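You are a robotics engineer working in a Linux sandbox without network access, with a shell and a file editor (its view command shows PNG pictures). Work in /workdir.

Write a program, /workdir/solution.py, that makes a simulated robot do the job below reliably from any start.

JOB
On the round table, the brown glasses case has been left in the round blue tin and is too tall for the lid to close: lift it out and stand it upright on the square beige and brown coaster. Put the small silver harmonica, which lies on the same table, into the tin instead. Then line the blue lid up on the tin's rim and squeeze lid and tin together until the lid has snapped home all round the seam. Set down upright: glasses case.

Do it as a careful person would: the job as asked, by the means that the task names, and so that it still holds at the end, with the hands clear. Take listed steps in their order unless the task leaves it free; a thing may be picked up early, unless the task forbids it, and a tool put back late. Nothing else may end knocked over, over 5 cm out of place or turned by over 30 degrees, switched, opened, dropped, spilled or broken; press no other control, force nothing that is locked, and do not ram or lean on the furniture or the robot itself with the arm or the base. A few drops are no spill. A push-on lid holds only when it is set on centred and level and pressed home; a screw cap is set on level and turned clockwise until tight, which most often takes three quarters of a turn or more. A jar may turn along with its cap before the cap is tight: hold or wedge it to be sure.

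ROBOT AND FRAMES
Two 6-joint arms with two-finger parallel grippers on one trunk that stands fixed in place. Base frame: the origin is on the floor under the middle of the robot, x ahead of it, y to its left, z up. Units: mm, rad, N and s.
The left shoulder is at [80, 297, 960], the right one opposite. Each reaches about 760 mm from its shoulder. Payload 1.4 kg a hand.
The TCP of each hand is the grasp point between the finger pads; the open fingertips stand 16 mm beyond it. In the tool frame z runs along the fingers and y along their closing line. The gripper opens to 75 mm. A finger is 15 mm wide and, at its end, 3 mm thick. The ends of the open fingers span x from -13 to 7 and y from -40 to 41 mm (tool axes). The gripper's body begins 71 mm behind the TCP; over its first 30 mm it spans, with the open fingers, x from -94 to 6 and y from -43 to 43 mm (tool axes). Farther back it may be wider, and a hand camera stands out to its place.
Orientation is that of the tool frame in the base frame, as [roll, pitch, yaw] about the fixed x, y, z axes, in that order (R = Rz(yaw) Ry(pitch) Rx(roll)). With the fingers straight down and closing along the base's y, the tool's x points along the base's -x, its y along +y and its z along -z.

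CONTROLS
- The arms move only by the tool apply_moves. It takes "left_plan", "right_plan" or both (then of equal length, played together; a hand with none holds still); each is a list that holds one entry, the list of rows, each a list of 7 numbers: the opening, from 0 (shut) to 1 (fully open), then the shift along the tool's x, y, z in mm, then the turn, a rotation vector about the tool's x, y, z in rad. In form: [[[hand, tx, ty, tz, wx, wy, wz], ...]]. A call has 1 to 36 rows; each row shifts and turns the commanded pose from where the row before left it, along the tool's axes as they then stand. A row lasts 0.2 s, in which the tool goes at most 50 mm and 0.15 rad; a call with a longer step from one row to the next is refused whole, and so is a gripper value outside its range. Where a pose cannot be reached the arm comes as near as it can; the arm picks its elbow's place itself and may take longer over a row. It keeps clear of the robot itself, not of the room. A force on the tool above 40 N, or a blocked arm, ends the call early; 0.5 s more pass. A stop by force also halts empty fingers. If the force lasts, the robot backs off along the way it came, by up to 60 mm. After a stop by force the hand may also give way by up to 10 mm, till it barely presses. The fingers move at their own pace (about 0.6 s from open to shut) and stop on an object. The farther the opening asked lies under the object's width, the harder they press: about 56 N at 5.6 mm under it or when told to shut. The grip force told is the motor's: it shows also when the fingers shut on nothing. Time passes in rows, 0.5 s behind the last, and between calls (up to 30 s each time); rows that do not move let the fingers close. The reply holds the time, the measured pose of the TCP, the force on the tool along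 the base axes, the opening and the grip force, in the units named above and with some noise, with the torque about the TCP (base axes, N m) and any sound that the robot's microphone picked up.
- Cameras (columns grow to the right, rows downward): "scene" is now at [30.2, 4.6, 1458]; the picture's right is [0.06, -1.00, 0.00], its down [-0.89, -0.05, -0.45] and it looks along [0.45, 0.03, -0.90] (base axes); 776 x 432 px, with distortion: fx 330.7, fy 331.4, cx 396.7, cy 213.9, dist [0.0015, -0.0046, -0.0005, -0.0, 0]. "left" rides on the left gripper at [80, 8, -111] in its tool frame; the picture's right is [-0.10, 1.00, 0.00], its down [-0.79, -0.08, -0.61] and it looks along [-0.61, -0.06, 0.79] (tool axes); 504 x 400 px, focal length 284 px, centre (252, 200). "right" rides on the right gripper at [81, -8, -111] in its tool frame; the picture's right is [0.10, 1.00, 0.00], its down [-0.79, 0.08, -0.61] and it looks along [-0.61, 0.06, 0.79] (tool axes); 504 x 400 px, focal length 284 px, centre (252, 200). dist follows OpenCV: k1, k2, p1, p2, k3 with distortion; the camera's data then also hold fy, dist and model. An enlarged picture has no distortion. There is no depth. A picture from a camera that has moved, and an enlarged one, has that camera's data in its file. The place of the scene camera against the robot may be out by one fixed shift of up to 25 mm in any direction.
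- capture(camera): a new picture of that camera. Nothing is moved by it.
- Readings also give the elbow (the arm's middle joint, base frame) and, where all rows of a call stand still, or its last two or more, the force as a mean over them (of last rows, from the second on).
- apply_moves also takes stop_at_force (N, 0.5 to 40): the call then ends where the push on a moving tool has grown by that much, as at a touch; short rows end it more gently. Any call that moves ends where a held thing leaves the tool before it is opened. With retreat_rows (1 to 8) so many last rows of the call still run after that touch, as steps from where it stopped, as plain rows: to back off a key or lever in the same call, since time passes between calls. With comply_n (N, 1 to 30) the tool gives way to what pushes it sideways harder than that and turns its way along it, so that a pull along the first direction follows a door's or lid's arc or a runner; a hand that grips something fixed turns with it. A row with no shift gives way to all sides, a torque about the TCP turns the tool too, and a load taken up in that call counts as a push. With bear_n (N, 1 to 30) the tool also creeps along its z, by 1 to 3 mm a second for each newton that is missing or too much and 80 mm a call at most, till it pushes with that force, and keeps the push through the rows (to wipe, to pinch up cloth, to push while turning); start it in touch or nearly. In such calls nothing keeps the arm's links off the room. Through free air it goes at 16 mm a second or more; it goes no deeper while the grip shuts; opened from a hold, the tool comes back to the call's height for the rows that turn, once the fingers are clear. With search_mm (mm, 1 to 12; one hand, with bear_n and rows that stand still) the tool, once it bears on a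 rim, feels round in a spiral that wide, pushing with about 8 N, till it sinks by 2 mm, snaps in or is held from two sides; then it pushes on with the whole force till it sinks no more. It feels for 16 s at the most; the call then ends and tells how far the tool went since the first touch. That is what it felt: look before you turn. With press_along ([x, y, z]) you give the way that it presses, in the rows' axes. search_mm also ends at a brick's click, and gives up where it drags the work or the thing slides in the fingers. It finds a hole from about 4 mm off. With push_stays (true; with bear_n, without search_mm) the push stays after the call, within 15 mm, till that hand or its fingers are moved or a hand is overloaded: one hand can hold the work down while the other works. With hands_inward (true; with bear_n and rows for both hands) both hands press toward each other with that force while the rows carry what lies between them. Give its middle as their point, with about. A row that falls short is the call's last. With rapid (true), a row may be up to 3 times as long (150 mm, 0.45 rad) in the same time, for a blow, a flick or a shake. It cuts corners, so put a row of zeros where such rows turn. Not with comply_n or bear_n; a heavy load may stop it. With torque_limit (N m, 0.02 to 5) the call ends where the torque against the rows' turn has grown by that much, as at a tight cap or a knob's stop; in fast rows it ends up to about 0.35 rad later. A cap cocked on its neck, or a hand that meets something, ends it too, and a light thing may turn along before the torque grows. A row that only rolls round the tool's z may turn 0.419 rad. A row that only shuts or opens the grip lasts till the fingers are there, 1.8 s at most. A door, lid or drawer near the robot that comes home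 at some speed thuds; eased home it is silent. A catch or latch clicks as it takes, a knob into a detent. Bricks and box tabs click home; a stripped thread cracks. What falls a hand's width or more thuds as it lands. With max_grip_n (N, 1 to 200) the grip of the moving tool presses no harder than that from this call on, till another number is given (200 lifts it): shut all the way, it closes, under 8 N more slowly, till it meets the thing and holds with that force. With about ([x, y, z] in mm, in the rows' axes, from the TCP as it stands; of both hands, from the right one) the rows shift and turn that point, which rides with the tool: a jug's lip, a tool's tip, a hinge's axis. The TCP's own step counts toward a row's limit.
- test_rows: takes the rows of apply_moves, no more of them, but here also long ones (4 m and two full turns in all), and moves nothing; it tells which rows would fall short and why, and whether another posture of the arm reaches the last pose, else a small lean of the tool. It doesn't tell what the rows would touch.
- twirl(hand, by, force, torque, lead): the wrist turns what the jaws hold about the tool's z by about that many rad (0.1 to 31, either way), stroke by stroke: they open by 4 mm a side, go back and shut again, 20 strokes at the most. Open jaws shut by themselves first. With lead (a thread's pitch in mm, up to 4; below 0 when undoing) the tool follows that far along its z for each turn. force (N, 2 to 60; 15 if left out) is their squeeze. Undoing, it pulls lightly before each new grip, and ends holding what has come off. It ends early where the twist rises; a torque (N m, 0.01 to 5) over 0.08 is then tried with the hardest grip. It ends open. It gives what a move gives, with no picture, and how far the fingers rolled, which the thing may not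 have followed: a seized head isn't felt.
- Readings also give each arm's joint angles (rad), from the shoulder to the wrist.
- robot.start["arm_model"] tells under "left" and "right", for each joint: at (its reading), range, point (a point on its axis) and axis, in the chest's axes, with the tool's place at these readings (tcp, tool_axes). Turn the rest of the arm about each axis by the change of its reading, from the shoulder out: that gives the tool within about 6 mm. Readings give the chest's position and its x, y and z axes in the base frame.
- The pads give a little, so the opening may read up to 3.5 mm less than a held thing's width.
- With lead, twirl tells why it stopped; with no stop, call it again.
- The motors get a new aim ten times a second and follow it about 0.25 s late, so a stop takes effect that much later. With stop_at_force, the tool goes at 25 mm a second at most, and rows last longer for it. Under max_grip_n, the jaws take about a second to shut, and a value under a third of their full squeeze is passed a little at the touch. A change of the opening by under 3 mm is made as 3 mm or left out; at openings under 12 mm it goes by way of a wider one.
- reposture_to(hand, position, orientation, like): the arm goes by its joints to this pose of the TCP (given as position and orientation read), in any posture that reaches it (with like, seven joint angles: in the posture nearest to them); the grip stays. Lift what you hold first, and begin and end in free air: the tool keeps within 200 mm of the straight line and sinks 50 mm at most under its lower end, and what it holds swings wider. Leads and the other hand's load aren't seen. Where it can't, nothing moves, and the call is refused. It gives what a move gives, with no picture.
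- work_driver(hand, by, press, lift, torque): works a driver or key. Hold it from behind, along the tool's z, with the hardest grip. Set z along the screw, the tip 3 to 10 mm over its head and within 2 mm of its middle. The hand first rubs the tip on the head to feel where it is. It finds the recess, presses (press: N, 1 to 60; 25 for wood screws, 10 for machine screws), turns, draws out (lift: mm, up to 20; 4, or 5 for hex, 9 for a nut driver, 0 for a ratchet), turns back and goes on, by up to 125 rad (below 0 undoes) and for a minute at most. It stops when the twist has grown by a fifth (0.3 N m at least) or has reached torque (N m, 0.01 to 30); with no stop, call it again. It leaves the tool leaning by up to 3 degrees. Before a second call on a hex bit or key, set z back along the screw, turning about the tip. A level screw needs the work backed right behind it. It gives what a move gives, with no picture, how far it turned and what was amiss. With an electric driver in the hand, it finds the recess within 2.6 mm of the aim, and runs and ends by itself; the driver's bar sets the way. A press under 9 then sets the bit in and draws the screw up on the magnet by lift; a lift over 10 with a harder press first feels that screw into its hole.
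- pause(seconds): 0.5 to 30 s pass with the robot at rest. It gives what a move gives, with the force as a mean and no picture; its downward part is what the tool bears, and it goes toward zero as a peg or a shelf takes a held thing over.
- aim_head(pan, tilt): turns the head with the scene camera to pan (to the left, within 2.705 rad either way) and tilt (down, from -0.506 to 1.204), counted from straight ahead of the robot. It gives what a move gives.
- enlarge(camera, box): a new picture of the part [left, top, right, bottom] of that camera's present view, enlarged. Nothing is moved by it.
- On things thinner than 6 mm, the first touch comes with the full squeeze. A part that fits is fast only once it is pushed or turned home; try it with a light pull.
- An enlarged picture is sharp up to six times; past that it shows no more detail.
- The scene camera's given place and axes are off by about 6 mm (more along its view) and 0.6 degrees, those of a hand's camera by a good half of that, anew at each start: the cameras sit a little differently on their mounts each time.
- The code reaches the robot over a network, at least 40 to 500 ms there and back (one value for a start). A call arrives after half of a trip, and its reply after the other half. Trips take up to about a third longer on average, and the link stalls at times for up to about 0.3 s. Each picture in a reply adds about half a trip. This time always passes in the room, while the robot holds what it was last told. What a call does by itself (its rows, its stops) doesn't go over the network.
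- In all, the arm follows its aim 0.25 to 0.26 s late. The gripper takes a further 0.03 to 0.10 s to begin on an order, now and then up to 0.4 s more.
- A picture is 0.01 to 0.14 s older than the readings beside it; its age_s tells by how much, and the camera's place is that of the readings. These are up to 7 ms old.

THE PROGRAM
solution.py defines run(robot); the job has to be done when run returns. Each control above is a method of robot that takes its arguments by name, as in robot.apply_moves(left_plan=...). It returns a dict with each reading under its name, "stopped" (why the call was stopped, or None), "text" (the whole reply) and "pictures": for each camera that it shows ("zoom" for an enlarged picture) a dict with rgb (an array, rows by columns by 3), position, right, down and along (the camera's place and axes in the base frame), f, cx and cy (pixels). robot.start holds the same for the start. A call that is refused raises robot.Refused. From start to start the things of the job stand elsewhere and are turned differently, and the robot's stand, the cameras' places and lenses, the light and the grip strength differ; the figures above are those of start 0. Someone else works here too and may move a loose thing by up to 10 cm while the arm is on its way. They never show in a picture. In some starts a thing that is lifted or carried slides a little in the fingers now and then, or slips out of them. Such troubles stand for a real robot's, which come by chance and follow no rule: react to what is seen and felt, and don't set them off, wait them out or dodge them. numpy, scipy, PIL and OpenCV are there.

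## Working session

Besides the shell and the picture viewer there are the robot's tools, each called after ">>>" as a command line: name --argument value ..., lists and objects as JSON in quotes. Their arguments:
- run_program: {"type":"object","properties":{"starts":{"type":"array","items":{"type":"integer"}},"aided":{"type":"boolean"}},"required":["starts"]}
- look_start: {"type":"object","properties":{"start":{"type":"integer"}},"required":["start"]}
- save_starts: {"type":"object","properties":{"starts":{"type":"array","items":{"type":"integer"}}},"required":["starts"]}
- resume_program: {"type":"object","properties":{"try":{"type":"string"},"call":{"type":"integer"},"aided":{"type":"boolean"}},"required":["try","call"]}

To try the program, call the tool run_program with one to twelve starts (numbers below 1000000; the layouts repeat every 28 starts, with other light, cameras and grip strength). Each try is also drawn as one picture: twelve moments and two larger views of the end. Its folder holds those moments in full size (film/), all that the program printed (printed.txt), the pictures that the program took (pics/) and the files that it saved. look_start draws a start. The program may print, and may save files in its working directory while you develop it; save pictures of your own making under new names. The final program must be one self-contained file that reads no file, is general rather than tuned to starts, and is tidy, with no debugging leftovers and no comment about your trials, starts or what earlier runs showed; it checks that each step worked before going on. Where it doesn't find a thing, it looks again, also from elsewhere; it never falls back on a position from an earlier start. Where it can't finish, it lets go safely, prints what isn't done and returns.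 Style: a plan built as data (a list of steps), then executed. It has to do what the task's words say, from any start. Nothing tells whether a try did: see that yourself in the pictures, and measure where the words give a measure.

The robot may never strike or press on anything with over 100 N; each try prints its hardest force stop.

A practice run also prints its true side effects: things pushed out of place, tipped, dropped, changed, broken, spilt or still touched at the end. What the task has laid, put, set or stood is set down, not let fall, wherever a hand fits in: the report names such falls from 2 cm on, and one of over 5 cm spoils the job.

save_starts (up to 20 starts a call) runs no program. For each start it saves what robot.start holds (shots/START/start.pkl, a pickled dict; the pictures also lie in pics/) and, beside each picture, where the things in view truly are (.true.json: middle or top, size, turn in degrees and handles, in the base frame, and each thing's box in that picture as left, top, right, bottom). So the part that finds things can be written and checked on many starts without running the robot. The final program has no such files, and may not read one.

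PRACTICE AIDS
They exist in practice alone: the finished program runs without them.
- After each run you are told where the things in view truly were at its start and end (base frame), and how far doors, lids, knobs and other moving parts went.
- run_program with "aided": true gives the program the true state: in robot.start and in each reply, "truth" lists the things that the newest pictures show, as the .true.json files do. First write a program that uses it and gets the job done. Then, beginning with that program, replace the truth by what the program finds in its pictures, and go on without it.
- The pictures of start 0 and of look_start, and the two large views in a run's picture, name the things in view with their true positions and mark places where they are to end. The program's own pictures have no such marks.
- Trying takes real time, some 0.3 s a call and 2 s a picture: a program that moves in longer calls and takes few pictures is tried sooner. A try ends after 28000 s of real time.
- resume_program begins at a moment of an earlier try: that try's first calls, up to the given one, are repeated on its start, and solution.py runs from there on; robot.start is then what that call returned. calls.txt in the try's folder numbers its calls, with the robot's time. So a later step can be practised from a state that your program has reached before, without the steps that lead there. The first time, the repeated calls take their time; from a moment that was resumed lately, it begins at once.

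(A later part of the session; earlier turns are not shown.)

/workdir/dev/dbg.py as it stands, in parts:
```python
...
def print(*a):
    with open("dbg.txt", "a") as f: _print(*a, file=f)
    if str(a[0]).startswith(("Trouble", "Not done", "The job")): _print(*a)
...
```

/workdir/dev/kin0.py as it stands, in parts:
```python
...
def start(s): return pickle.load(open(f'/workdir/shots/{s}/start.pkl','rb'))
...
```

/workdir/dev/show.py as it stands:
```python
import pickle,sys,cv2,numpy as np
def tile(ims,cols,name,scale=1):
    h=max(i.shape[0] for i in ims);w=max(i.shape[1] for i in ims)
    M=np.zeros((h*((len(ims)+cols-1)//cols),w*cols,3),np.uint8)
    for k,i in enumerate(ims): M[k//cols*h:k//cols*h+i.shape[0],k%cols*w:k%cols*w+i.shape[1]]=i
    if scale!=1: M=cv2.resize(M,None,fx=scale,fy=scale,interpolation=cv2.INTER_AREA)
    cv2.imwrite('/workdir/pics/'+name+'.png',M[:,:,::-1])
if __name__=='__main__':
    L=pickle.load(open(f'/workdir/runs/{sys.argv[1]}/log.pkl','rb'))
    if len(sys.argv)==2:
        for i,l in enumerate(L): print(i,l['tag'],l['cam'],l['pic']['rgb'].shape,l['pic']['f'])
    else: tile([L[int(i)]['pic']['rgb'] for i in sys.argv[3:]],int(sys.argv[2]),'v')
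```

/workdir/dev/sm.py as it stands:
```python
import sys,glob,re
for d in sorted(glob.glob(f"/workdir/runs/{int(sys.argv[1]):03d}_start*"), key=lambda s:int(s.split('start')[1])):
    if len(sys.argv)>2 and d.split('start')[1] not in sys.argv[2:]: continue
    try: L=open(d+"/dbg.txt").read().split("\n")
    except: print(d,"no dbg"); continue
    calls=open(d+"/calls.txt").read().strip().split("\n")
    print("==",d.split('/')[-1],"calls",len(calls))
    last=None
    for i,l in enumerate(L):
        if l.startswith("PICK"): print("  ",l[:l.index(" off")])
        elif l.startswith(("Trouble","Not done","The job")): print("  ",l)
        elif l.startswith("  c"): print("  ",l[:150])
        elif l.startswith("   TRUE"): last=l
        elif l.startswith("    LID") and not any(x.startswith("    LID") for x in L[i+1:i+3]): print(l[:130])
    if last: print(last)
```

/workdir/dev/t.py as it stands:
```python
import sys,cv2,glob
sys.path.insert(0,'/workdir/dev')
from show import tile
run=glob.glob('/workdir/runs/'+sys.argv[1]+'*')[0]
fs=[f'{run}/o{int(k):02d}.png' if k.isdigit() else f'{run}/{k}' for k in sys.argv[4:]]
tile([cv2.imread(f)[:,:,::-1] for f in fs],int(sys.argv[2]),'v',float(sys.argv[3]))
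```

```bash
cd /workdir/dev; python3 sm.py 13; head -50 ../runs/013_start2/dbg.txt | cut -c1-220
```

```text
== 013_start2 calls 202
   PICK harmonica right cost 132 gap 58.0 [591.  -20.9 680.7  72.4  45.   -0. ]
   Trouble: the harmonica is not where it was
   PICK harmonica right cost 116 gap 58.0 [526.9  16.6 681.7  74.7  35.   -0. ]
   PICK case left cost 20 gap 74.0 [386.8 268.7 724.1 -89.6  -0.    0. ]
     c73 t105 l p [383.1 276.4 811.2] F [0.  0.4 0.4] gap 0.0 37.9 stopped in row 7 (left hand): the held thing left the tool; the commanded pose is now 
   Trouble: the case slipped out of the fingers
   PICK case left cost 20 gap 74.0 [387.2 265.6 724.1 -89.4  -0.    0. ]
     c100 t150 l p [381.8 271.7 760.3] F [-0.4 -0.6  3.9] gap 43.2 54.4 stopped in row 6 (left hand): the force on the tool passed its limit at 41 N (the
   Trouble: the left arm was stopped (stopped in row 6 (left hand): the force on the tool passed its limit at 41 N (the readings are from after the stop); the commanded pose is now the measured one)
     c101 t151 l p [382.6 271.7 761. ] F [ 0.3 -0.9 -0.1] gap 68.3 0.0  ['stops so far: 1, the hardest at 41 N']
     c102 t156 l p [ 247.7  422.  1014.1] F [-0.9 -1.3 -1.7] gap 68.3 0.1  ['stops so far: 1, the hardest at 41 N']
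     c103 t158 r p [304.6 108.1 795. ] F [ 0.5  1.5 -3.5] gap 54.1 0.0  ['stops so far: 1, the hardest at 41 N']
     c104 t161 r p [ 261.4 -213.7  978.9] F [-2.7 -0.6 -2.6] gap 54.1 0.2  ['stops so far: 1, the hardest at 41 N']
   PICK case left cost 34 gap 74.0 [513.3  76.4 726.2 -91.7  25.    0. ]
     c113 t169 l p [513.6  88.8 808.3] F [-6.5  2.1  0.5] gap 74.1 0.1  ['stops so far: 1, the hardest at 41 N']
   Trouble: the case is not where it was
     c115 t175 l p [ 257.7  424.  1027.8] F [-2.8 -3.7 -4.1] gap 74.1 0.0  ['stops so far: 1, the hardest at 41 N']
   PICK case left cost 34 gap 74.0 [513.8  79.  726.2 -92.6  25.   -0. ]
     c122 t182 l p [511.6  90.7 803.7] F [-7.   2.3  0.8] gap 74.1 0.1  ['stops so far: 1, the hardest at 41 N']
   Trouble: the case is not where it was
     c124 t189 l p [ 258.8  424.4 1026.9] F [-1.7 -2.5 -2.3] gap 74.1 0.0  ['stops so far: 1, the hardest at 41 N']
   PICK case left cost 36 gap 74.0 [515.3  78.1 726.2 -97.7  25.   -0. ]
     c131 t196 l p [513.6  90.3 803.2] F [-6.3  2.9 -0.2] gap 74.1 0.0  ['stops so far: 1, the hardest at 41 N']
   Trouble: the case is not where it was
     c133 t202 l p [ 258.3  423.5 1027.7] F [-1.5 -1.9 -2.2] gap 74.1 0.1  ['stops so far: 1, the hardest at 41 N']
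   PICK case left cost 36 gap 74.0 [515.8  78.2 726.2 -97.5  25.   -0. ]
     c140 t209 l p [514.8  92.8 802. ] F [-7.   1.8  0.2] gap 74.1 0.1  ['stops so far: 1, the hardest at 41 N']
   Trouble: the case is not where it was
     c142 t216 l p [ 257.2  423.5 1026.5] F [-2.1 -1.4 -2.4] gap 74.1 0.2  ['stops so far: 1, the hardest at 41 N']
   PICK case left cost 36 gap 74.0 [515.7  78.2 726.2 -97.6  25.   -0. ]
     c149 t223 l p [514.1  91.2 802.1] F [-7.7  2.6  0.8] gap 74.1 0.0  ['stops so far: 1, the hardest at 41 N']
   Trouble: the case is not where it was
     c151 t229 l p [ 259.   424.2 1028.3] F [-1.1 -1.3 -4.2] gap 74.1 0.1  ['stops so far: 1, the hardest at 41 N']
   PICK case left cost 36 gap 74.0 [515.8  77.9 726.2 -97.9  25.   -0. ]
     c158 t236 l p [514.3  89.7 803.9] F [-6.6  3.1  0.2] gap 74.1 0.1  ['stops so far: 1, the hardest at 41 N']
   Trouble: the case is not where it was
     c160 t243 l p [ 257.8  422.9 1028.4] F [-4.3 -3.1 -4.3] gap 74.1 0.0  ['stops so far: 1, the hardest at 41 N']
   PICK case left cost 35 gap 74.0 [516.1  78.6 726.2 -96.7  25.   -0. ]
     c167 t250 l p [515.5  91.7 801.6] F [-7.6  2.6  0.9] gap 74.1 0.2  ['stops so far: 1, the hardest at 41 N']
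   Trouble: the case is not where it was
     c169 t257 l p [ 258.   424.6 1027.1] F [-1.4 -2.  -2. ] gap 74.1 0.1  ['stops so far: 1, the hardest at 41 N']
   PICK case left cost 36 gap 74.0 [515.1  78.2 726.2 -97.7  25.   -0. ]
     c176 t264 l p [513.3  91.9 802. ] F [-7.7  3.2  0. ] gap 74.1 0.1  ['stops so far: 1, the hardest at 41 N']
   Trouble: the case is not where it was
     c178 t270 l p [ 259.2  423.9 1028.6] F [ 0.  -0.5 -0.4] gap 74.1 0.1  ['stops so far: 1, the hardest at 41 N']
   PICK case left cost 35 gap 74.0 [515.9  78.3 726.2 -97.1  25.   -0. ]
     c185 t277 l p [514.2  90.  803.5] F [-5.5  2.6  0. ] gap 74.1 0.1  ['stops so far: 1, the hardest at 41 N']
   Trouble: the case is not where it was
     c187 t284 l p [ 260.   425.2 1028.2] F [-2.1 -2.1 -2.8] gap 74.1 0.1  ['stops so far: 1, the hardest at 41 N']
   PICK case left cost 34 gap 74.0 [516.7  78.4 726.2 -92.8  25.   -0. ]
     c194 t291 l p [514.5  91.4 803. ] F [-5.2  2.3  0.1] gap 74.1 0.0  ['stops so far: 1, the hardest at 41 N']
   Trouble: the case is not where it was
     c196 t297 l p [ 258.1  424.2 1028.2] F [-4.2 -2.5 -4. ] gap 74.1 0.1  ['stops so far: 1, the hardest at 41 N']
   Not done: stand the glasses case on the coaster; lay the harmonica in the tin; line the lid up and press it home
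   TRUE tin [431. 253. 660.] lid [ -91. -185.    0.] 89/0 coa [ 113. -159.    0.] 89/0 cas [-50.  23.   4.] 90/0 har [-108. -121.   15.] 19/4
== 013_start3 calls 133
   PICK harmonica right cost 105 gap 58.0 [574.  -60.8 684.4  29.   25.    0. ]
   PICK case left cost 38 gap 74.0 [444.3 228.8 727.4 -89.4  25.    0. ]
   PICK harmonica left cost 25 gap 58.0 [374.6  68.  701.4  20.1  20.    0. ]
   PICK lid left cost 0 gap 50.0 [402.5  15.  702.4 -45.    0.   -0. ]
    LID off [-0.8 -0.2 74. ] axis [-0.5 -0.2] TRUE (array([ 1.,  0., 72.]), 0, [430.0, 230.0])
     c126 t193 l p [430.9 230.1 764.3] F [-1.8 -0.2 13.6] gap 46.0 0.0  ['heard: snap']
   The job is done.
   TRUE tin [430. 230. 660.] lid [ 0.  0. 71.] 120/0 coa [ 135. -110.    0.] 90/0 cas [ 136. -108.    5.] 179/0 har [-16.   0.   4.] 180/0
== 013_start4 calls 135
   PICK harmonica right cost 111 gap 58.0 [586.9 -43.  696.5  -1.5  35.    0. ]
   PICK case left cost 38 gap 74.0 [434.2 232.6 740.  -88.   25.    0. ]
   PICK harmonica left cost 24 gap 58.0 [347.8  65.2 713.4  19.1   5.    0. ]
   PICK lid left cost 0 gap 50.0 [395.1  18.1 715.  -45.    0.   -0. ]
    LID off [-0.7 -0.3 73.9] axis [-0.2 -0.2] TRUE (array([ 1.,  0., 72.]), 0, [430.0, 230.0])
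     c127 t207 l p [435.1 230.1 767.2] F [-2.6  0.2  2. ] gap 46.1 0.1  ['heard: snap']
   The job is done.
   TRUE tin [430. 230. 660.] lid [ 0.  0. 72.] 120/0 coa [ 135. -110.    0.] 90/0 cas [ 137. -109.    5.] -180/0 har [4. 0. 4.] -1/0
== 013_start5 calls 160
   PICK harmonica right cost 183 gap 58.0 [662.6 -22.6 700.3  59.7  50.  -10. ]
   Trouble: the harmonica is not where it was
   PICK harmonica right cost 227 gap 58.0 [659.8 -21.7 702.8  58.   50.  -15. ]
   PICK case left cost 48 gap 74.0 [486.9 276.5 740.  -89.2  30.    0. ]
   PICK harmonica left cost 46 gap 44.0 [428.1 128.9 716.3   0.1  25.    5. ]
   PICK lid left cost 0 gap 50.0 [445.3  61.5 715.1 -30.   -0.   -0. ]
    LID off [-0.5  0.1 74.3] axis [0.1 0.6] TRUE (array([ 1.,  1., 73.]), 1, [480.0, 280.0])
     c152 t270 l p [481.2 280.7 763.4] F [-2.2 -0.1 13.3] gap 46.2 0.1  ['heard: snap']
   The job is done.
   TRUE tin [480. 280. 660.] lid [ 0.  0. 71.] 120/0 coa [ 135. -110.    0.] 90/0 cas [ 138. -111.    5.] 178/0 har [1. 0. 4.] -1/0
== 013_start6 calls 149
   PICK harmonica right cost 135 gap 58.0 [584.2  -1.9 699.1  86.2  45.   -5. ]
   PICK case left cost 38 gap 74.0 [441.8 243.7 740.8 -88.8  25.    0. ]
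   Trouble: the case is not where it was
   PICK case left cost 38 gap 74.0 [441.8 243.7 740.8 -88.9  25.    0. ]
   PICK harmonica left cost 25 gap 58.0 [374.3  80.7 714.9  20.1  20.    0. ]
   PICK lid left cost 0 gap 50.0 [403.2  29.  715.8 -45.    0.   -0. ]
    LID off [-0.3 -0.1 73.8] axis [-0.3  0.3] TRUE (array([ 1.,  0., 73.]), 1, [430.0, 230.0])
     c142 t236 l p [440.9 224.8 763.1] F [-4.3  0.8 13.1] gap 45.8 0.0  ['heard: snap']
   The job is done.
   TRUE tin [430. 230. 660.] lid [ 0.  0. 71.] 120/0 coa [ 135. -110.    0.] 90/0 cas [ 134. -110.    5.] -180/0 har [-14.   0.   4.] 179/0
== 013_start7 calls 133
   PICK harmonica right cost 114 gap 58.0 [587.1 -25.9 683.3  -2.2  40.    0. ]
   PICK case left cost 38 gap 74.0 [437.9 225.3 727.2 -89.3  25.    0. ]
   PICK harmonica left cost 30 gap 44.0 [394.2  69.6 703.1  -0.2  10.    5. ]
   PICK lid left cost 0 gap 50.0 [397.2  11.5 702.2 -45.    0.   -0. ]
    LID off [-0.8 -0.4 73.8] axis [-0.5 -0.4] TRUE (array([ 1.,  0., 72.]), 0, [430.0, 230.0])
     c125 t195 l p [433.7 227.  770. ] F [-4.4  1.3  0.2] gap 45.5 0.0  ['heard: snap']
   The job is done.
   TRUE tin [430. 230. 660.] lid [ 0.  0. 72.] 120/0 coa [ 135. -110.    0.] 90/0 cas [ 137. -111.    5.] -180/0 har [ 2. -1.  4.] 180/0
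SURVEY#1 tin [386.  267.5 662.1] lid [ -41.2 -209.7    0. ] -0 coa [ 134.5 -110.6    0. ] -0 cas [0.8 1.  4. ] 91 har [ 212.8 -264.     0. ] 72 missing []
   TRUE tin [380. 280. 660.] lid [ -40. -210.    0.] 90/0 coa [ 135. -110.    0.] 90/0 cas [0. 0. 4.] 90/0 har [ 215. -263.    0.] 73/0
    calibrated True [-0.8  5.4  7.1 -0.1  0.   0. ]
 look#2 l [427.1 156.4 905.3 -19.4 -12.1  -0.9] err [  9.  -10.3   1.7   0.7   1.9   1.3] coa31/31 har35/36 lid57/57 cas24/34 tin39/39 tab30/31
    calibrated True [ 1.7 -0.1  4.  -0.1  0.   0.1]
 look#3 r [324.  -23.9 904.8  46.9 -11.2  -1.5] err [13.  -9.6  0.9 -2.3 -1.5 -1.5] coa40/40 lid62/62 cas2/2 tin29/29 tab43/44
Next: bring the harmonica within reach of the hand at the tin
PICK harmonica right cost 132 gap 58.0 [591.  -20.9 680.7  72.4  45.   -0. ] off [-25.7   0.   18.6] goal [-19.8  54.5  17.5] 20 strain [478.1   0.7]
 look#4 r [584.2 -24.2 723.7  72.2  43.    3.9] err [  6.5 -12.    1.8  -2.4   1.7  -1.5] coa26/31 har1/36 lid9/9 cas8/11 tin38/40 tab12/13
Trouble: the harmonica is not where it was
SURVEY#5 tin [385.9 267.5 662.1] lid [ -41.2 -209.7    0. ] -0 coa [ 134.6 -110.6    0. ] -0 cas [0.8 1.  4. ] 91 har [ 144.8 -236.8    0. ] 75 missing []
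   TRUE tin [380. 280. 660.] lid [ -40. -210.    0.] 90/0 coa [ 135. -110.    0.] 90/0 cas [0. 0. 4.] 90/0 har [ 147. -236.    0.] 75/0
Next: bring the harmonica within reach of the hand at the tin
PICK harmonica right cost 116 gap 58.0 [526.9  16.6 681.7  74.7  35.   -0. ] off [-14.6   0.   19.5] goal [-19.8  54.5  17.5] 20 strain [463.7   0.7]
 look#6 r [522.9  18.9 737.7  74.   34.4   3.8] err [  4.1 -12.3  -0.1  -2.2   1.5  -1.8] coa36/36 har36/36 lid18/18 cas5/8 tin31/32 tab6/8
 look#7 r [526.6  15.6 710.7  75.8  35.3   0.3] err [  3.7 -12.7  -0.7  -1.8   1.5  -2.3] coa20/25 har33/36 lid15/15 cas0/1 tin24/24 tab6/9
 look#8 r [526.5  15.1 683.   75.6  35.1   0.2] err [  3.5 -13.7   0.1  -2.    1.4  -2.5] coa18/24 har32/36 lid12/12 tin10/19 tab5/8
    gripped gap 27.2 grip change [-1.2  0.   1.3  0.   0.1  0. ]
 look#9 r [316.4 104.1 786.8  20.9  38.6   0. ] err [  6.4 -16.9   2.8  -0.3  -0.7  -2.2] coa15/16 lid37/37 cas16/24 tin61/64 tab12/12
 look#10 r [312.9 105.9 764.8  20.1  37.   -0.4] err [  6.3 -17.1   3.3  -0.4  -1.   -2.2] coa13/14 lid30/30 cas9/21 tin47/53 tab12/12
 look#11 r [309.5 107.5 745.8  20.   35.5   0.1] err [  5.3 -16.6   3.   -0.4  -1.4  -2. ] coa11/12 lid29/29 cas4/12 tin43/43 tab9/12
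 look#12 r [309.8 104.8 712.9  20.   35.2  -0.2] err [  4.8 -17.5   2.2  -0.5  -1.4  -2.2] cas3/6 tab8/11 lid27/27 tin33/35
SURVEY#13 tin [386.  267.5 662.1] coa [ 134.5 -110.6    0. ] -0 cas [0.8 1.2 4. ] 90 missing ['lid', 'harmonica']
   TRUE tin [380. 280. 660.] lid [ -40. -210.    0.] 90/0 coa [ 135. -110.    0.] 90/0 cas [0. 0. 4.] 90/0 har [ -57. -147.   16.] 19/4
 look#14 l [423.6 168.5 905.6 -20.  -10.2  -1.4] err [ 10.6 -10.    2.1   0.5   2.5   1.5] coa34/34 tab32/37 cas32/35 tin40/40
Next: stand the glasses case on the coaster
PICK case left cost 20 gap 74.0 [386.8 268.7 724.1 -89.6  -0.    0. ] off [ 0.  0. 58.] goal [0. 0. 5.] 90 strain [303.3   1.4]
 look#15 l [387.5 268.4 810.7 -89.5   1.    1.8] err [ 5.2 -9.7  1.2 -0.5  2.   1.2] coa16/16 har12/12 lid33/33 cas43/48 tin41/43 tab20/24
 look#16 l [386.  267.8 723.4 -89.9   0.1  -0.2] err [ 6.2 -9.1  1.2 -0.6  2.1  1.3] coa2/2 tab5/5 cas41/44 tin10/12
    gripped gap 43.5 grip change [ 0.1  0.  -0.8  0.   0.1  0. ]
  c73 t105 l p [383.1 276.4 811.2] F [0.  0.4 0.4] gap 0.0 37.9 stopped in row 7 (left hand): the held thing left the tool; the commanded pose is now the measured one ['stopped in row 7 (left hand): the held thing left t
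Trouble: the case slipped out of the fingers
SURVEY#17 tin [386.  267.4 662.1] coa [ 134.5 -110.6    0. ] -0 cas [ 1.2 -1.9  4. ] 91 missing ['lid', 'harmonica']
   TRUE tin [380. 280. 660.] lid [ -40. -210.    0.] 90/0 coa [ 135. -110.    0.] 90/0 cas [ 0. -3.  4.] 90/0 har [ -57. -147.   16.] 19/4
 look#18 l [425.2 168.7 903.1 -20.1 -10.7  -0.5] err [10.7 -9.8  2.3  0.4  2.4  1.4] coa36/36 tab34/38 cas35/37 tin40/40
Next: stand the glasses case on the coaster
PICK case left cost 20 gap 74.0 [387.2 265.6 724.1 -89.4  -0.    0. ] off [ 0.  0. 58.] goal [0. 0. 5.] 90 strain [304.4   1.3]
 look#19 l [386.6 266.6 810.6 -89.5   0.3   1.5] err [ 5.7 -9.4  1.3 -0.4  2.   1.2] coa17/17 har13/13 lid32/33 cas44/48 tin41/44 tab19/21
 look#20 l [387.6 263.5 723.1 -89.7   0.1   0.1] err [ 6.4 -8.8  1.1 -0.3  2.2  1.4] coa3/3 lid0/1 cas37/43 tin10/17 tab5/5
    gripped gap 43.5 grip change [ 0.6  0.  -2.1  0.  -0.1  0. ]
 look#21 l [511.3 170.5 843.7 -89.7  -3.7  -2.2] err [ 5.7 -6.3  1.8  0.5  2.1  1.5] coa0/20 har23/36 lid24/26 tin1/25 tab9/17
  c100 t150 l p [381.8 271.7 760.3] F [-0.4 -0.6  3.9] gap 43.2 54.4 stopped in row 6 (left hand): the force on the tool passed its limit at 41 N (the readings are from after the stop); the commanded pose is now the meas
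Trouble: the left arm was stopped (stopped in row 6 (left hand): the force on the tool passed its limit at 41 N (the readings are from after the stop); the commanded pose is now the measured one)
  c101 t151 l p [382.6 271.7 761. ] F [ 0.3 -0.9 -0.1] gap 68.3 0.0  ['stops so far: 1, the hardest at 41 N']
  c102 t156 l p [ 247.7  422.  1014.1] F [-0.9 -1.3 -1.7] gap 68.3 0.1  ['stops so far: 1, the hardest at 41 N']
  c103 t158 r p [304.6 108.1 795. ] F [ 0.5  1.5 -3.5] gap 54.1 0.0  ['stops so far: 1, the hardest at 41 N']
  c104 t161 r p [ 261.4 -213.7  978.9] F [-2.7 -0.6 -2.6] gap 54.1 0.2  ['stops so far: 1, the hardest at 41 N']
SURVEY#22 tin [436.2 239.6 662.1] lid [ -91.7 -183.9    0. ] -0 coa [ 112.3 -159.3    0. ] -2 cas [  77.  -166.7    5. ] 88 har [-108.8 -118.2   17. ] 18 missing []
   TRUE tin [431. 253. 660.] lid [ -91. -185.    0.] 89/0 coa [ 113. -159.    0.] 89/0 cas [-50.  23.   4.] 90/0 har [-108. -121.   15.] 19/4
Next: stand the glasses case on the coaster
```

View /workdir/runs/013_start2/film.png

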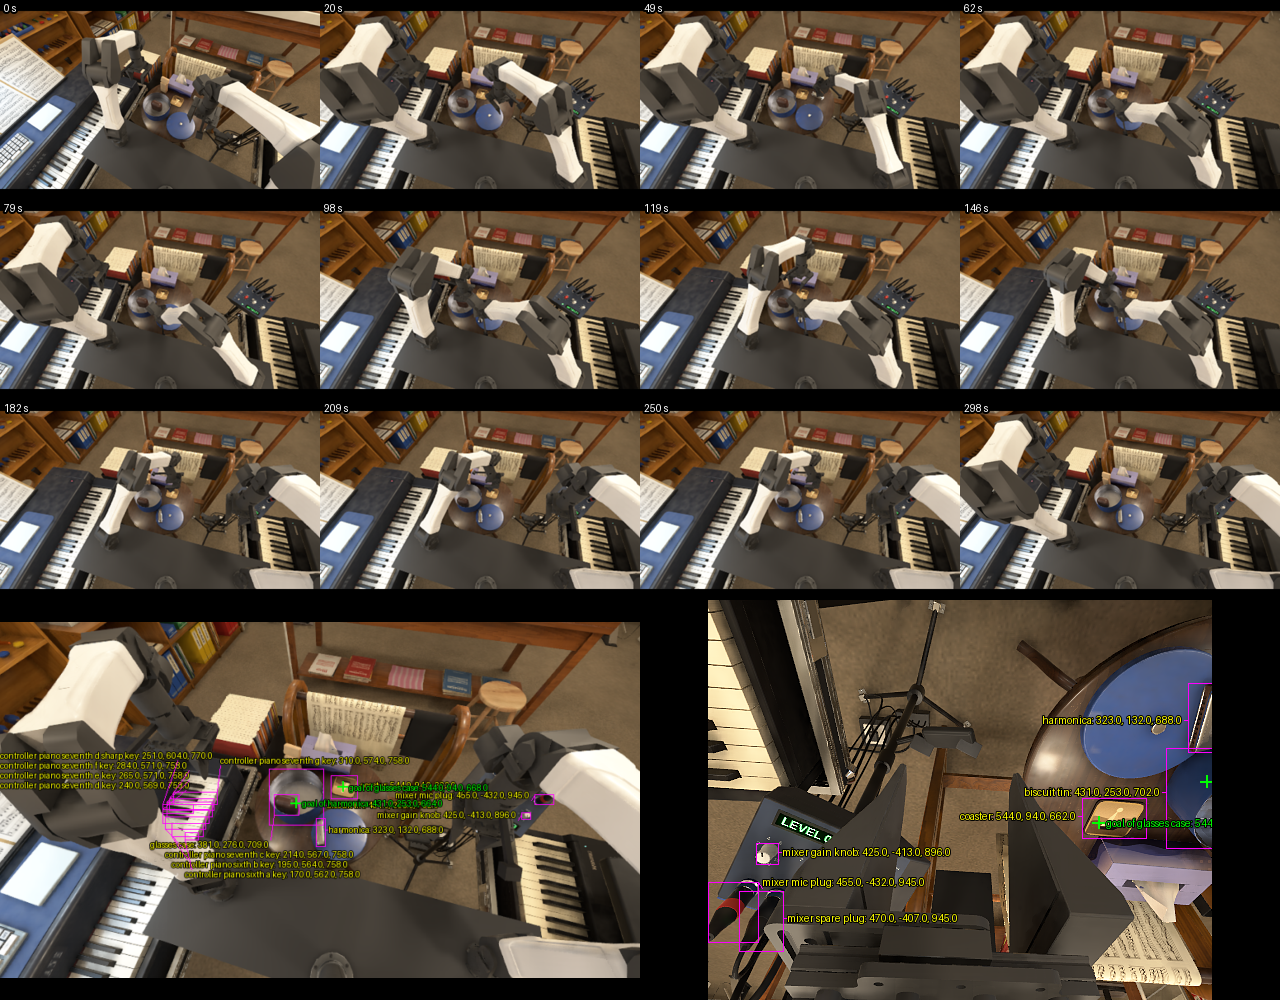

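```bash
cd /workdir/dev; cat > lg.py <<'E'
import sys,pickle,numpy as np
np.set_printoptions(precision=1, suppress=True, linewidth=200)
L=pickle.load(open(f"/workdir/runs/{sys.argv[1]}/log.pkl","rb"))
a,b=int(sys.argv[2]),int(sys.argv[3])
names=sys.argv[4:]
for i,(n,k,r,T) in enumerate(L,1):
    if not a<=i<=b: continue
    tr=" ".join(f"{m[:4]}{np.array(T[m]['centre'])}/{T[m]['tilt']}" for m in T if any(x in m for x in names))
    if n=="apply_moves":
        h="left" if "left_plan" in k else "right"
        rows=np.array(k[h+"_plan"][0])
        print(i,f"t{r['time_s']:.0f}",h[0],len(rows),"op%.2f"%rows[0,0],"sum",rows[:,1:4].sum(0),"p",np.array(r[h+"_position"]),"F",np.array(r[h+"_contact_force"]),"gap",r[h+"_finger_gap"],(r["stopped"] or "")[:60],r.get("heard") or "",tr)
    else: print(i,n,k.get("camera",""),tr)
E
python3 lg.py 013_start2 44 101 tin glasses coaster
```

```text
44 t67 r 10 op0.00 sum [14.3  1.9 14.1] p [306.6 123.  761.5] F [-1.4 -3.2  0.1] gap 27.2   glas[380. 280. 709.]/0 coas[515. 170. 662.]/0 bisc[380. 280. 702.]/0
45 capture right glas[380. 280. 709.]/0 coas[515. 170. 662.]/0 bisc[380. 280. 702.]/0
46 t69 r 6 op0.00 sum [12.6 -1.1 15.9] p [304.2 124.1 742.8] F [-2.  -5.2  1.5] gap 27.2   glas[380. 280. 709.]/0 coas[515. 170. 662.]/0 bisc[380. 280. 702.]/0
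47 capture right glas[380. 280. 709.]/0 coas[515. 170. 662.]/0 bisc[380. 280. 702.]/0
48 t72 r 7 op0.00 sum [19.8 -4.  26.6] p [303.3 119.4 708.6] F [-2.3 -3.1  1.9] gap 27.2   glas[380. 280. 709.]/0 coas[515. 170. 662.]/0 bisc[380. 280. 702.]/0
49 t73 r 5 op0.00 sum [-12.4   6.4  -4.7] p [307.1 126.7 713.6] F [-2.  -2.8 -0.1] gap 27.2   glas[380. 280. 709.]/0 coas[515. 170. 662.]/0 bisc[380. 280. 702.]/0
50 t75 r 5 op0.00 sum [ 3.6 -3.8 -2.8] p [305.  122.3 710.7] F [ 1.9  0.6 -2.8] gap 27.2   glas[380. 280. 709.]/0 coas[515. 170. 662.]/0 bisc[380. 280. 702.]/0
51 capture right glas[380. 280. 709.]/0 coas[515. 170. 662.]/0 bisc[380. 280. 702.]/0
52 t77 r 7 op0.00 sum [14.8 -1.5 17.6] p [306.7 125.  702.1] F [-2.3 -3.7  1.6] gap 27.2   glas[380. 280. 709.]/0 coas[515. 170. 662.]/0 bisc[380. 280. 702.]/0
53 t79 r 6 op0.00 sum [ 2.3 -0.1  3.3] p [308.2 127.4 701.2] F [-2.2 -3.1  3.9] gap 27.2   glas[380. 280. 709.]/0 coas[515. 170. 662.]/0 bisc[380. 280. 702.]/0
54 t80 r 2 op0.72 sum [0. 0. 0.] p [307.2 125.5 697.4] F [-1.2 -3.6  2.2] gap 54.1   glas[380. 280. 709.]/0 coas[515. 170. 662.]/0 bisc[380. 280. 702.]/0
55 t82 r 9 op0.72 sum [-51.7   4.9 -68.8] p [307.7 124.3 768.2] F [-0.8  1.5 -2.1] gap 54.1   glas[380. 280. 709.]/0 coas[515. 170. 662.]/0 bisc[380. 280. 702.]/0
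56 t84 r 17 op0.72 sum [  42.4 -317.  -238.7] p [305.8 112.1 779.5] F [ 1.4  3.4 -1.3] gap 54.1   glas[380. 280. 709.]/0 coas[515. 170. 662.]/0 bisc[380. 280. 702.]/0
57 enlarge scene glas[380. 280. 709.]/0 coas[515. 170. 662.]/0 bisc[380. 280. 702.]/0
58 enlarge scene glas[380. 280. 709.]/0 coas[515. 170. 662.]/0 bisc[380. 280. 702.]/0
59 enlarge scene glas[380. 280. 709.]/0 coas[515. 170. 662.]/0 bisc[380. 280. 702.]/0
60 enlarge scene glas[380. 280. 709.]/0 coas[515. 170. 662.]/0 bisc[380. 280. 702.]/0
61 enlarge scene glas[380. 280. 709.]/0 coas[515. 170. 662.]/0 bisc[380. 280. 702.]/0
62 enlarge scene glas[380. 280. 709.]/0 coas[515. 170. 662.]/0 bisc[380. 280. 702.]/0
63 t88 l 15 op1.00 sum [-207.7 -210.9  114.8] p [413.  178.5 903.5] F [-5.8  2.3 -1. ] gap 75.1   glas[380. 280. 709.]/0 coas[515. 170. 662.]/0 bisc[380. 280. 702.]/0
64 capture left glas[380. 280. 709.]/0 coas[515. 170. 662.]/0 bisc[380. 280. 702.]/0
65 capture left glas[380. 280. 709.]/0 coas[515. 170. 662.]/0 bisc[380. 280. 702.]/0
66 capture left glas[380. 280. 709.]/0 coas[515. 170. 662.]/0 bisc[380. 280. 702.]/0
67 t92 l 14 op1.00 sum [ 214.   206.3 -114.1] p [ 252.6  422.7 1025.1] F [-2.  -2.1 -4.9] gap 75.1   glas[380. 280. 709.]/0 coas[515. 170. 662.]/0 bisc[380. 280. 702.]/0
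68 t98 l 22 op0.99 sum [-170.5  -25.4  225.6] p [382.3 278.1 809.5] F [-0.9  0.3  1.7] gap 75.1   glas[380. 280. 709.]/0 coas[515. 170. 662.]/0 bisc[380. 280. 702.]/0
69 capture left glas[380. 280. 709.]/0 coas[515. 170. 662.]/0 bisc[380. 280. 702.]/0
70 t101 l 13 op0.99 sum [-0.4 -5.7 86. ] p [379.8 276.9 722.2] F [-3.   0.9  1.7] gap 75.1   glas[380. 280. 709.]/0 coas[515. 170. 662.]/0 bisc[380. 280. 702.]/0
71 capture left glas[380. 280. 709.]/0 coas[515. 170. 662.]/0 bisc[380. 280. 702.]/0
72 t103 l 2 op0.00 sum [0. 0. 0.] p [380.5 276.8 722.1] F [0.2 0.2 2. ] gap 43.5   glas[380. 280. 709.]/0 coas[515. 170. 662.]/0 bisc[380. 280. 702.]/0
73 t105 l 10 op0.00 sum [  -0.5   12.5 -126.8] p [383.1 276.4 811.2] F [0.  0.4 0.4] gap 0.0 stopped in row 7 (left hand): the held thing left the tool;   glas[380. 277. 709.]/0 coas[515. 170. 662.]/0 bisc[380. 280. 702.]/0
74 t107 l 2 op0.33 sum [0. 0. 0.] p [383.1 276.6 811.2] F [-0.2  0.3  0.1] gap 25.2   glas[380. 277. 709.]/0 coas[515. 170. 662.]/0 bisc[380. 280. 702.]/0
75 t112 l 22 op0.33 sum [ 181.3   -0.1 -206.4] p [ 246.9  422.6 1017.3] F [-1.2 -1.5 -2.5] gap 25.2   glas[380. 277. 709.]/0 coas[515. 170. 662.]/0 bisc[380. 280. 702.]/0
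76 t113 r 4 op0.72 sum [-8.3  2.1 -9.3] p [304.3 109.6 783.2] F [ 0.5  0.2 -2.7] gap 54.1   glas[380. 277. 709.]/0 coas[515. 170. 662.]/0 bisc[380. 280. 702.]/0
77 t114 r 17 op0.72 sum [  42.6 -304.3 -221.2] p [304.8 108.4 785.7] F [ 0.1  1.8 -3.4] gap 54.1   glas[380. 277. 709.]/0 coas[515. 170. 662.]/0 bisc[380. 280. 702.]/0
78 enlarge scene glas[380. 277. 709.]/0 coas[515. 170. 662.]/0 bisc[380. 280. 702.]/0
79 enlarge scene glas[380. 277. 709.]/0 coas[515. 170. 662.]/0 bisc[380. 280. 702.]/0
80 enlarge scene glas[380. 277. 709.]/0 coas[515. 170. 662.]/0 bisc[380. 280. 702.]/0
81 enlarge scene glas[380. 277. 709.]/0 coas[515. 170. 662.]/0 bisc[380. 280. 702.]/0
82 enlarge scene glas[380. 277. 709.]/0 coas[515. 170. 662.]/0 bisc[380. 280. 702.]/0
83 enlarge scene glas[380. 277. 709.]/0 coas[515. 170. 662.]/0 bisc[380. 280. 702.]/0
84 t119 l 15 op1.00 sum [-215.1 -211.6  103.1] p [414.5 178.5 900.8] F [-6.8  2.3 -1.7] gap 74.8   glas[380. 277. 709.]/0 coas[515. 170. 662.]/0 bisc[380. 280. 702.]/0
85 capture left glas[380. 277. 709.]/0 coas[515. 170. 662.]/0 bisc[380. 280. 702.]/0
86 capture left glas[380. 277. 709.]/0 coas[515. 170. 662.]/0 bisc[380. 280. 702.]/0
87 capture left glas[380. 277. 709.]/0 coas[515. 170. 662.]/0 bisc[380. 280. 702.]/0
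88 t124 l 15 op1.00 sum [ 215.9  207.3 -113.8] p [ 253.3  423.7 1024.9] F [3.9 1.1 0.3] gap 74.8   glas[380. 277. 709.]/0 coas[515. 170. 662.]/0 bisc[380. 280. 702.]/0
89 t129 l 22 op0.99 sum [-173.4  -28.   223.8] p [380.9 276.  809.3] F [-1.5  1.3  1.7] gap 74.8   glas[380. 277. 709.]/0 coas[515. 170. 662.]/0 bisc[380. 280. 702.]/0
90 capture left glas[380. 277. 709.]/0 coas[515. 170. 662.]/0 bisc[380. 280. 702.]/0
91 t132 l 13 op0.99 sum [-3.1 -4.1 86.3] p [381.2 272.3 722. ] F [0.9 1.2 2.9] gap 74.8   glas[380. 277. 709.]/0 coas[515. 170. 662.]/0 bisc[380. 280. 702.]/0
92 capture left glas[380. 277. 709.]/0 coas[515. 170. 662.]/0 bisc[380. 280. 702.]/0
93 t134 l 2 op0.00 sum [0. 0. 0.] p [380.3 272.5 720.9] F [ 0.1 -0.4  1.3] gap 43.5   glas[380. 277. 709.]/0 coas[515. 170. 662.]/0 bisc[380. 280. 702.]/0
94 t136 l 10 op0.00 sum [  -1.5   15.8 -128.3] p [384.6 271.3 841.1] F [-0.5  0.  -3.1] gap 43.2   glas[383. 276. 789.]/1 coas[515. 170. 662.]/0 bisc[380. 280. 702.]/0
95 t139 l 12 op0.00 sum [-101.6  128.2    7.7] p [505.6 176.8 841.9] F [-8.2  5.2 -2. ] gap 43.2   glas[502. 189. 790.]/5 coas[544.  94. 662.]/0 bisc[460. 226. 702.]/0
96 capture left glas[502. 189. 790.]/5 coas[544.  94. 662.]/0 bisc[460. 226. 702.]/0
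97 t143 l 12 op0.00 sum [  95.3 -124.4   -1.7] p [405.5 254.9 834.4] F [ 5.1 -2.4 -1.8] gap 43.2   glas[410. 254. 782.]/7 coas[544.  94. 662.]/0 bisc[460. 226. 702.]/0
98 t146 l 11 op0.00 sum [ 22.2 -35.9  99.3] p [381.1 272.2 758.6] F [-3.8 -1.  19.5] gap 43.2   glas[381. 276. 709.]/0 coas[544.  94. 662.]/0 bisc[431. 252. 702.]/0
99 t148 l 9 op0.00 sum [ 0.5 -0.9 18.1] p [379.2 272.8 754.4] F [-5.3 -3.1 31.3] gap 43.2   glas[381. 276. 709.]/0 coas[544.  94. 662.]/0 bisc[431. 252. 702.]/0
100 t150 l 8 op0.00 sum [-0.1  1.  14.4] p [381.8 271.7 760.3] F [-0.4 -0.6  3.9] gap 43.2 stopped in row 6 (left hand): the force on the tool passed i  glas[381. 276. 709.]/1 coas[544.  94. 662.]/0 bisc[431. 252. 702.]/0
101 t151 l 2 op0.91 sum [0. 0. 0.] p [382.6 271.7 761. ] F [ 0.3 -0.9 -0.1] gap 68.3   glas[381. 276. 709.]/0 coas[544.  94. 662.]/0 bisc[431. 252. 702.]/0
```

```bash
cd /workdir/dev; python3 - <<'E'
import pickle,numpy as np
np.set_printoptions(precision=2, suppress=True, linewidth=200)
L=pickle.load(open("/workdir/runs/013_start2/log.pkl","rb"))
for i in (55,56,73,77,103,104):
    n,k,r,T=L[i-1]
    print(i,r["text"][:1500] if i in (56,73) else r["right_joint angles"]); print(list(r.keys()) if i==56 else "", list(r["pictures"].keys()))
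    if i==56: print(np.array(k["right_plan"][0]))
S=pickle.load(open("/workdir/runs/013_start2/start.pkl","rb"))
print(S["arm_model"]["right"]["range"])
E
```

```text
55 [1.117, 0.796, 0.0, 1.641, 0.234, 1.946, 0.646]
 []
56 time_s: 83.6
left_position: [252.5, 423.1, 1026.7]
left_orientation: [3.138, 0.009, 3.141]
left_contact_force: [1.5, -0.7, -0.6]
left_moment: [0.03, -0.01, 0.0]
left_finger_gap: 75.1
left_grasp_force: 0.0
left_joint angles: [-0.48, -0.016, 0.0, 1.653, 1.494, 1.569, -0.48]
left_elbow: [74.1, 307.0, 1224.0]
right_position: [305.8, 112.1, 779.5]
right_orientation: [3.116, 0.571, -2.789]
right_contact_force: [1.4, 3.4, -1.3]
right_moment: [0.01, -0.04, 0.01]
right_finger_gap: 54.1
right_grasp_force: 0.1
right_joint angles: [1.101, 0.74, 0.0, 1.684, 0.26, 1.927, 0.658]
right_elbow: [150.0, -123.1, 1154.9]
right hand out of reach, approached as far as the arm can: row 3 (row 3: the arm would meet the robot's body; short by 12.0 mm and 0.017 rad)
right joints allow a turn about the tool's z of: [0.0, -2.793]
chest position: [0.2, -0.0, 960.1]
chest axes: [[1.0, 0.0, 0.0], [0.0, 1.0, 0.0], [0.0, 0.0, 1.0]]
head pan, tilt: [0.251, 1.051]
['stopped', 'text', 'time_s', 'left_position', 'left_orientation', 'left_contact_force', 'left_moment', 'left_finger_gap', 'left_grasp_force', 'left_joint angles', 'left_elbow', 'right_position', 'right_orientation', 'right_contact_force', 'right_moment', 'right_finger_gap', 'right_grasp_force', 'right_joint angles', 'right_elbow', 'right hand out of reach, approached as far as the arm can', "right joints allow a turn about the tool's z of", 'chest position', 'chest axes', 'head pan, tilt', 'pictures'] []
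[[  0.72   2.87  -4.09  -1.8    0.01   0.01   0.  ]
 [  0.72   0.55  -7.36  -6.84   0.01   0.01   0.01]
 [  0.72   0.97 -12.06 -11.07   0.01   0.02   0.01]
 [  0.72   1.46 -16.45 -14.78   0.01   0.03   0.02]
 [  0.72   2.01 -20.41 -17.84   0.01   0.04   0.02]
 [  0.72   2.59 -23.8  -20.11   0.01   0.05   0.03]
 [  0.72   3.15 -26.49 -21.55   0.01   0.05   0.03]
 [  0.72   3.62 -28.34 -22.16   0.01   0.05   0.03]
 [  0.72   3.93 -29.24 -21.96   0.01   0.05   0.03]
 [  0.72   4.06 -29.12 -21.04   0.01   0.05   0.03]
 [  0.72   3.98 -27.94 -19.49   0.01   0.05   0.03]
 [  0.72   3.7  -25.72 -17.4    0.01   0.05   0.03]
 [  0.72   3.25 -22.52 -14.86   0.     0.04   0.03]
 [  0.72   2.66 -18.48 -11.95   0.     0.03   0.02]
 [  0.72   1.96 -13.72  -8.75   0.     0.02   0.02]
 [  0.72   1.2   -8.45  -5.33   0.     0.01   0.01]
 [  0.72   0.4   -2.85  -1.79   0.     0.01   0.  ]]
73 time_s: 105.4
left_position: [383.1, 276.4, 811.2]
left_orientation: [3.103, -0.007, 1.55]
left_contact_force: [0.0, 0.4, 0.4]
left_moment: [-0.01, -0.03, -0.03]
left_finger_gap: 0.0
left_grasp_force: 37.9
left_joint angles: [0.215, 0.389, 0.0, 2.075, 0.641, 1.585, -1.377]
left_elbow: [177.0, 274.0, 1204.0]
right_position: [305.6, 111.5, 779.4]
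right_orientation: [3.117, 0.571, -2.789]
right_contact_force: [-0.5, -0.7, 0.6]
right_moment: [-0.02, 0.04, 0.02]
right_finger_gap: 54.1
right_grasp_force: 0.0
right_joint angles: [1.101, 0.74, 0.0, 1.686, 0.26, 1.929, 0.658]
right_elbow: [149.0, -123.0, 1155.0]
left joints allow a turn about the tool's z of: [0.524, -3.665]
chest position: [0.2, -0.0, 960.1]
chest axes: [[1.0, 0.0, 0.0], [0.0, 1.0, 0.0], [0.0, 0.0, 1.0]]
head pan, tilt: [0.251, 1.051]
stopped in row 7 (left hand): the held thing left the tool; the commanded pose is now the measured one
 []
77 [1.098, 0.723, 0.0, 1.681, 0.295, 1.925, 0.66]
 []
103 [1.1, 0.705, 0.0, 1.669, 0.33, 1.925, 0.66]
 []
104 [0.339, -0.04, 0.0, 1.871, 1.318, 1.573, 0.344]
 []
[[-2.58309, 3.01942], [-1.53589, 2.05949], [0.0, 0.0], [0.03491, 3.05433], [-1.53589, 1.53589], [0.03491, 3.10669], [-2.05949, 2.05949]]
```

```bash
cd /workdir/dev; python3 t.py 013_start2 3 0.8 12 13 20 21 22 23
```

```text
(no output)
```

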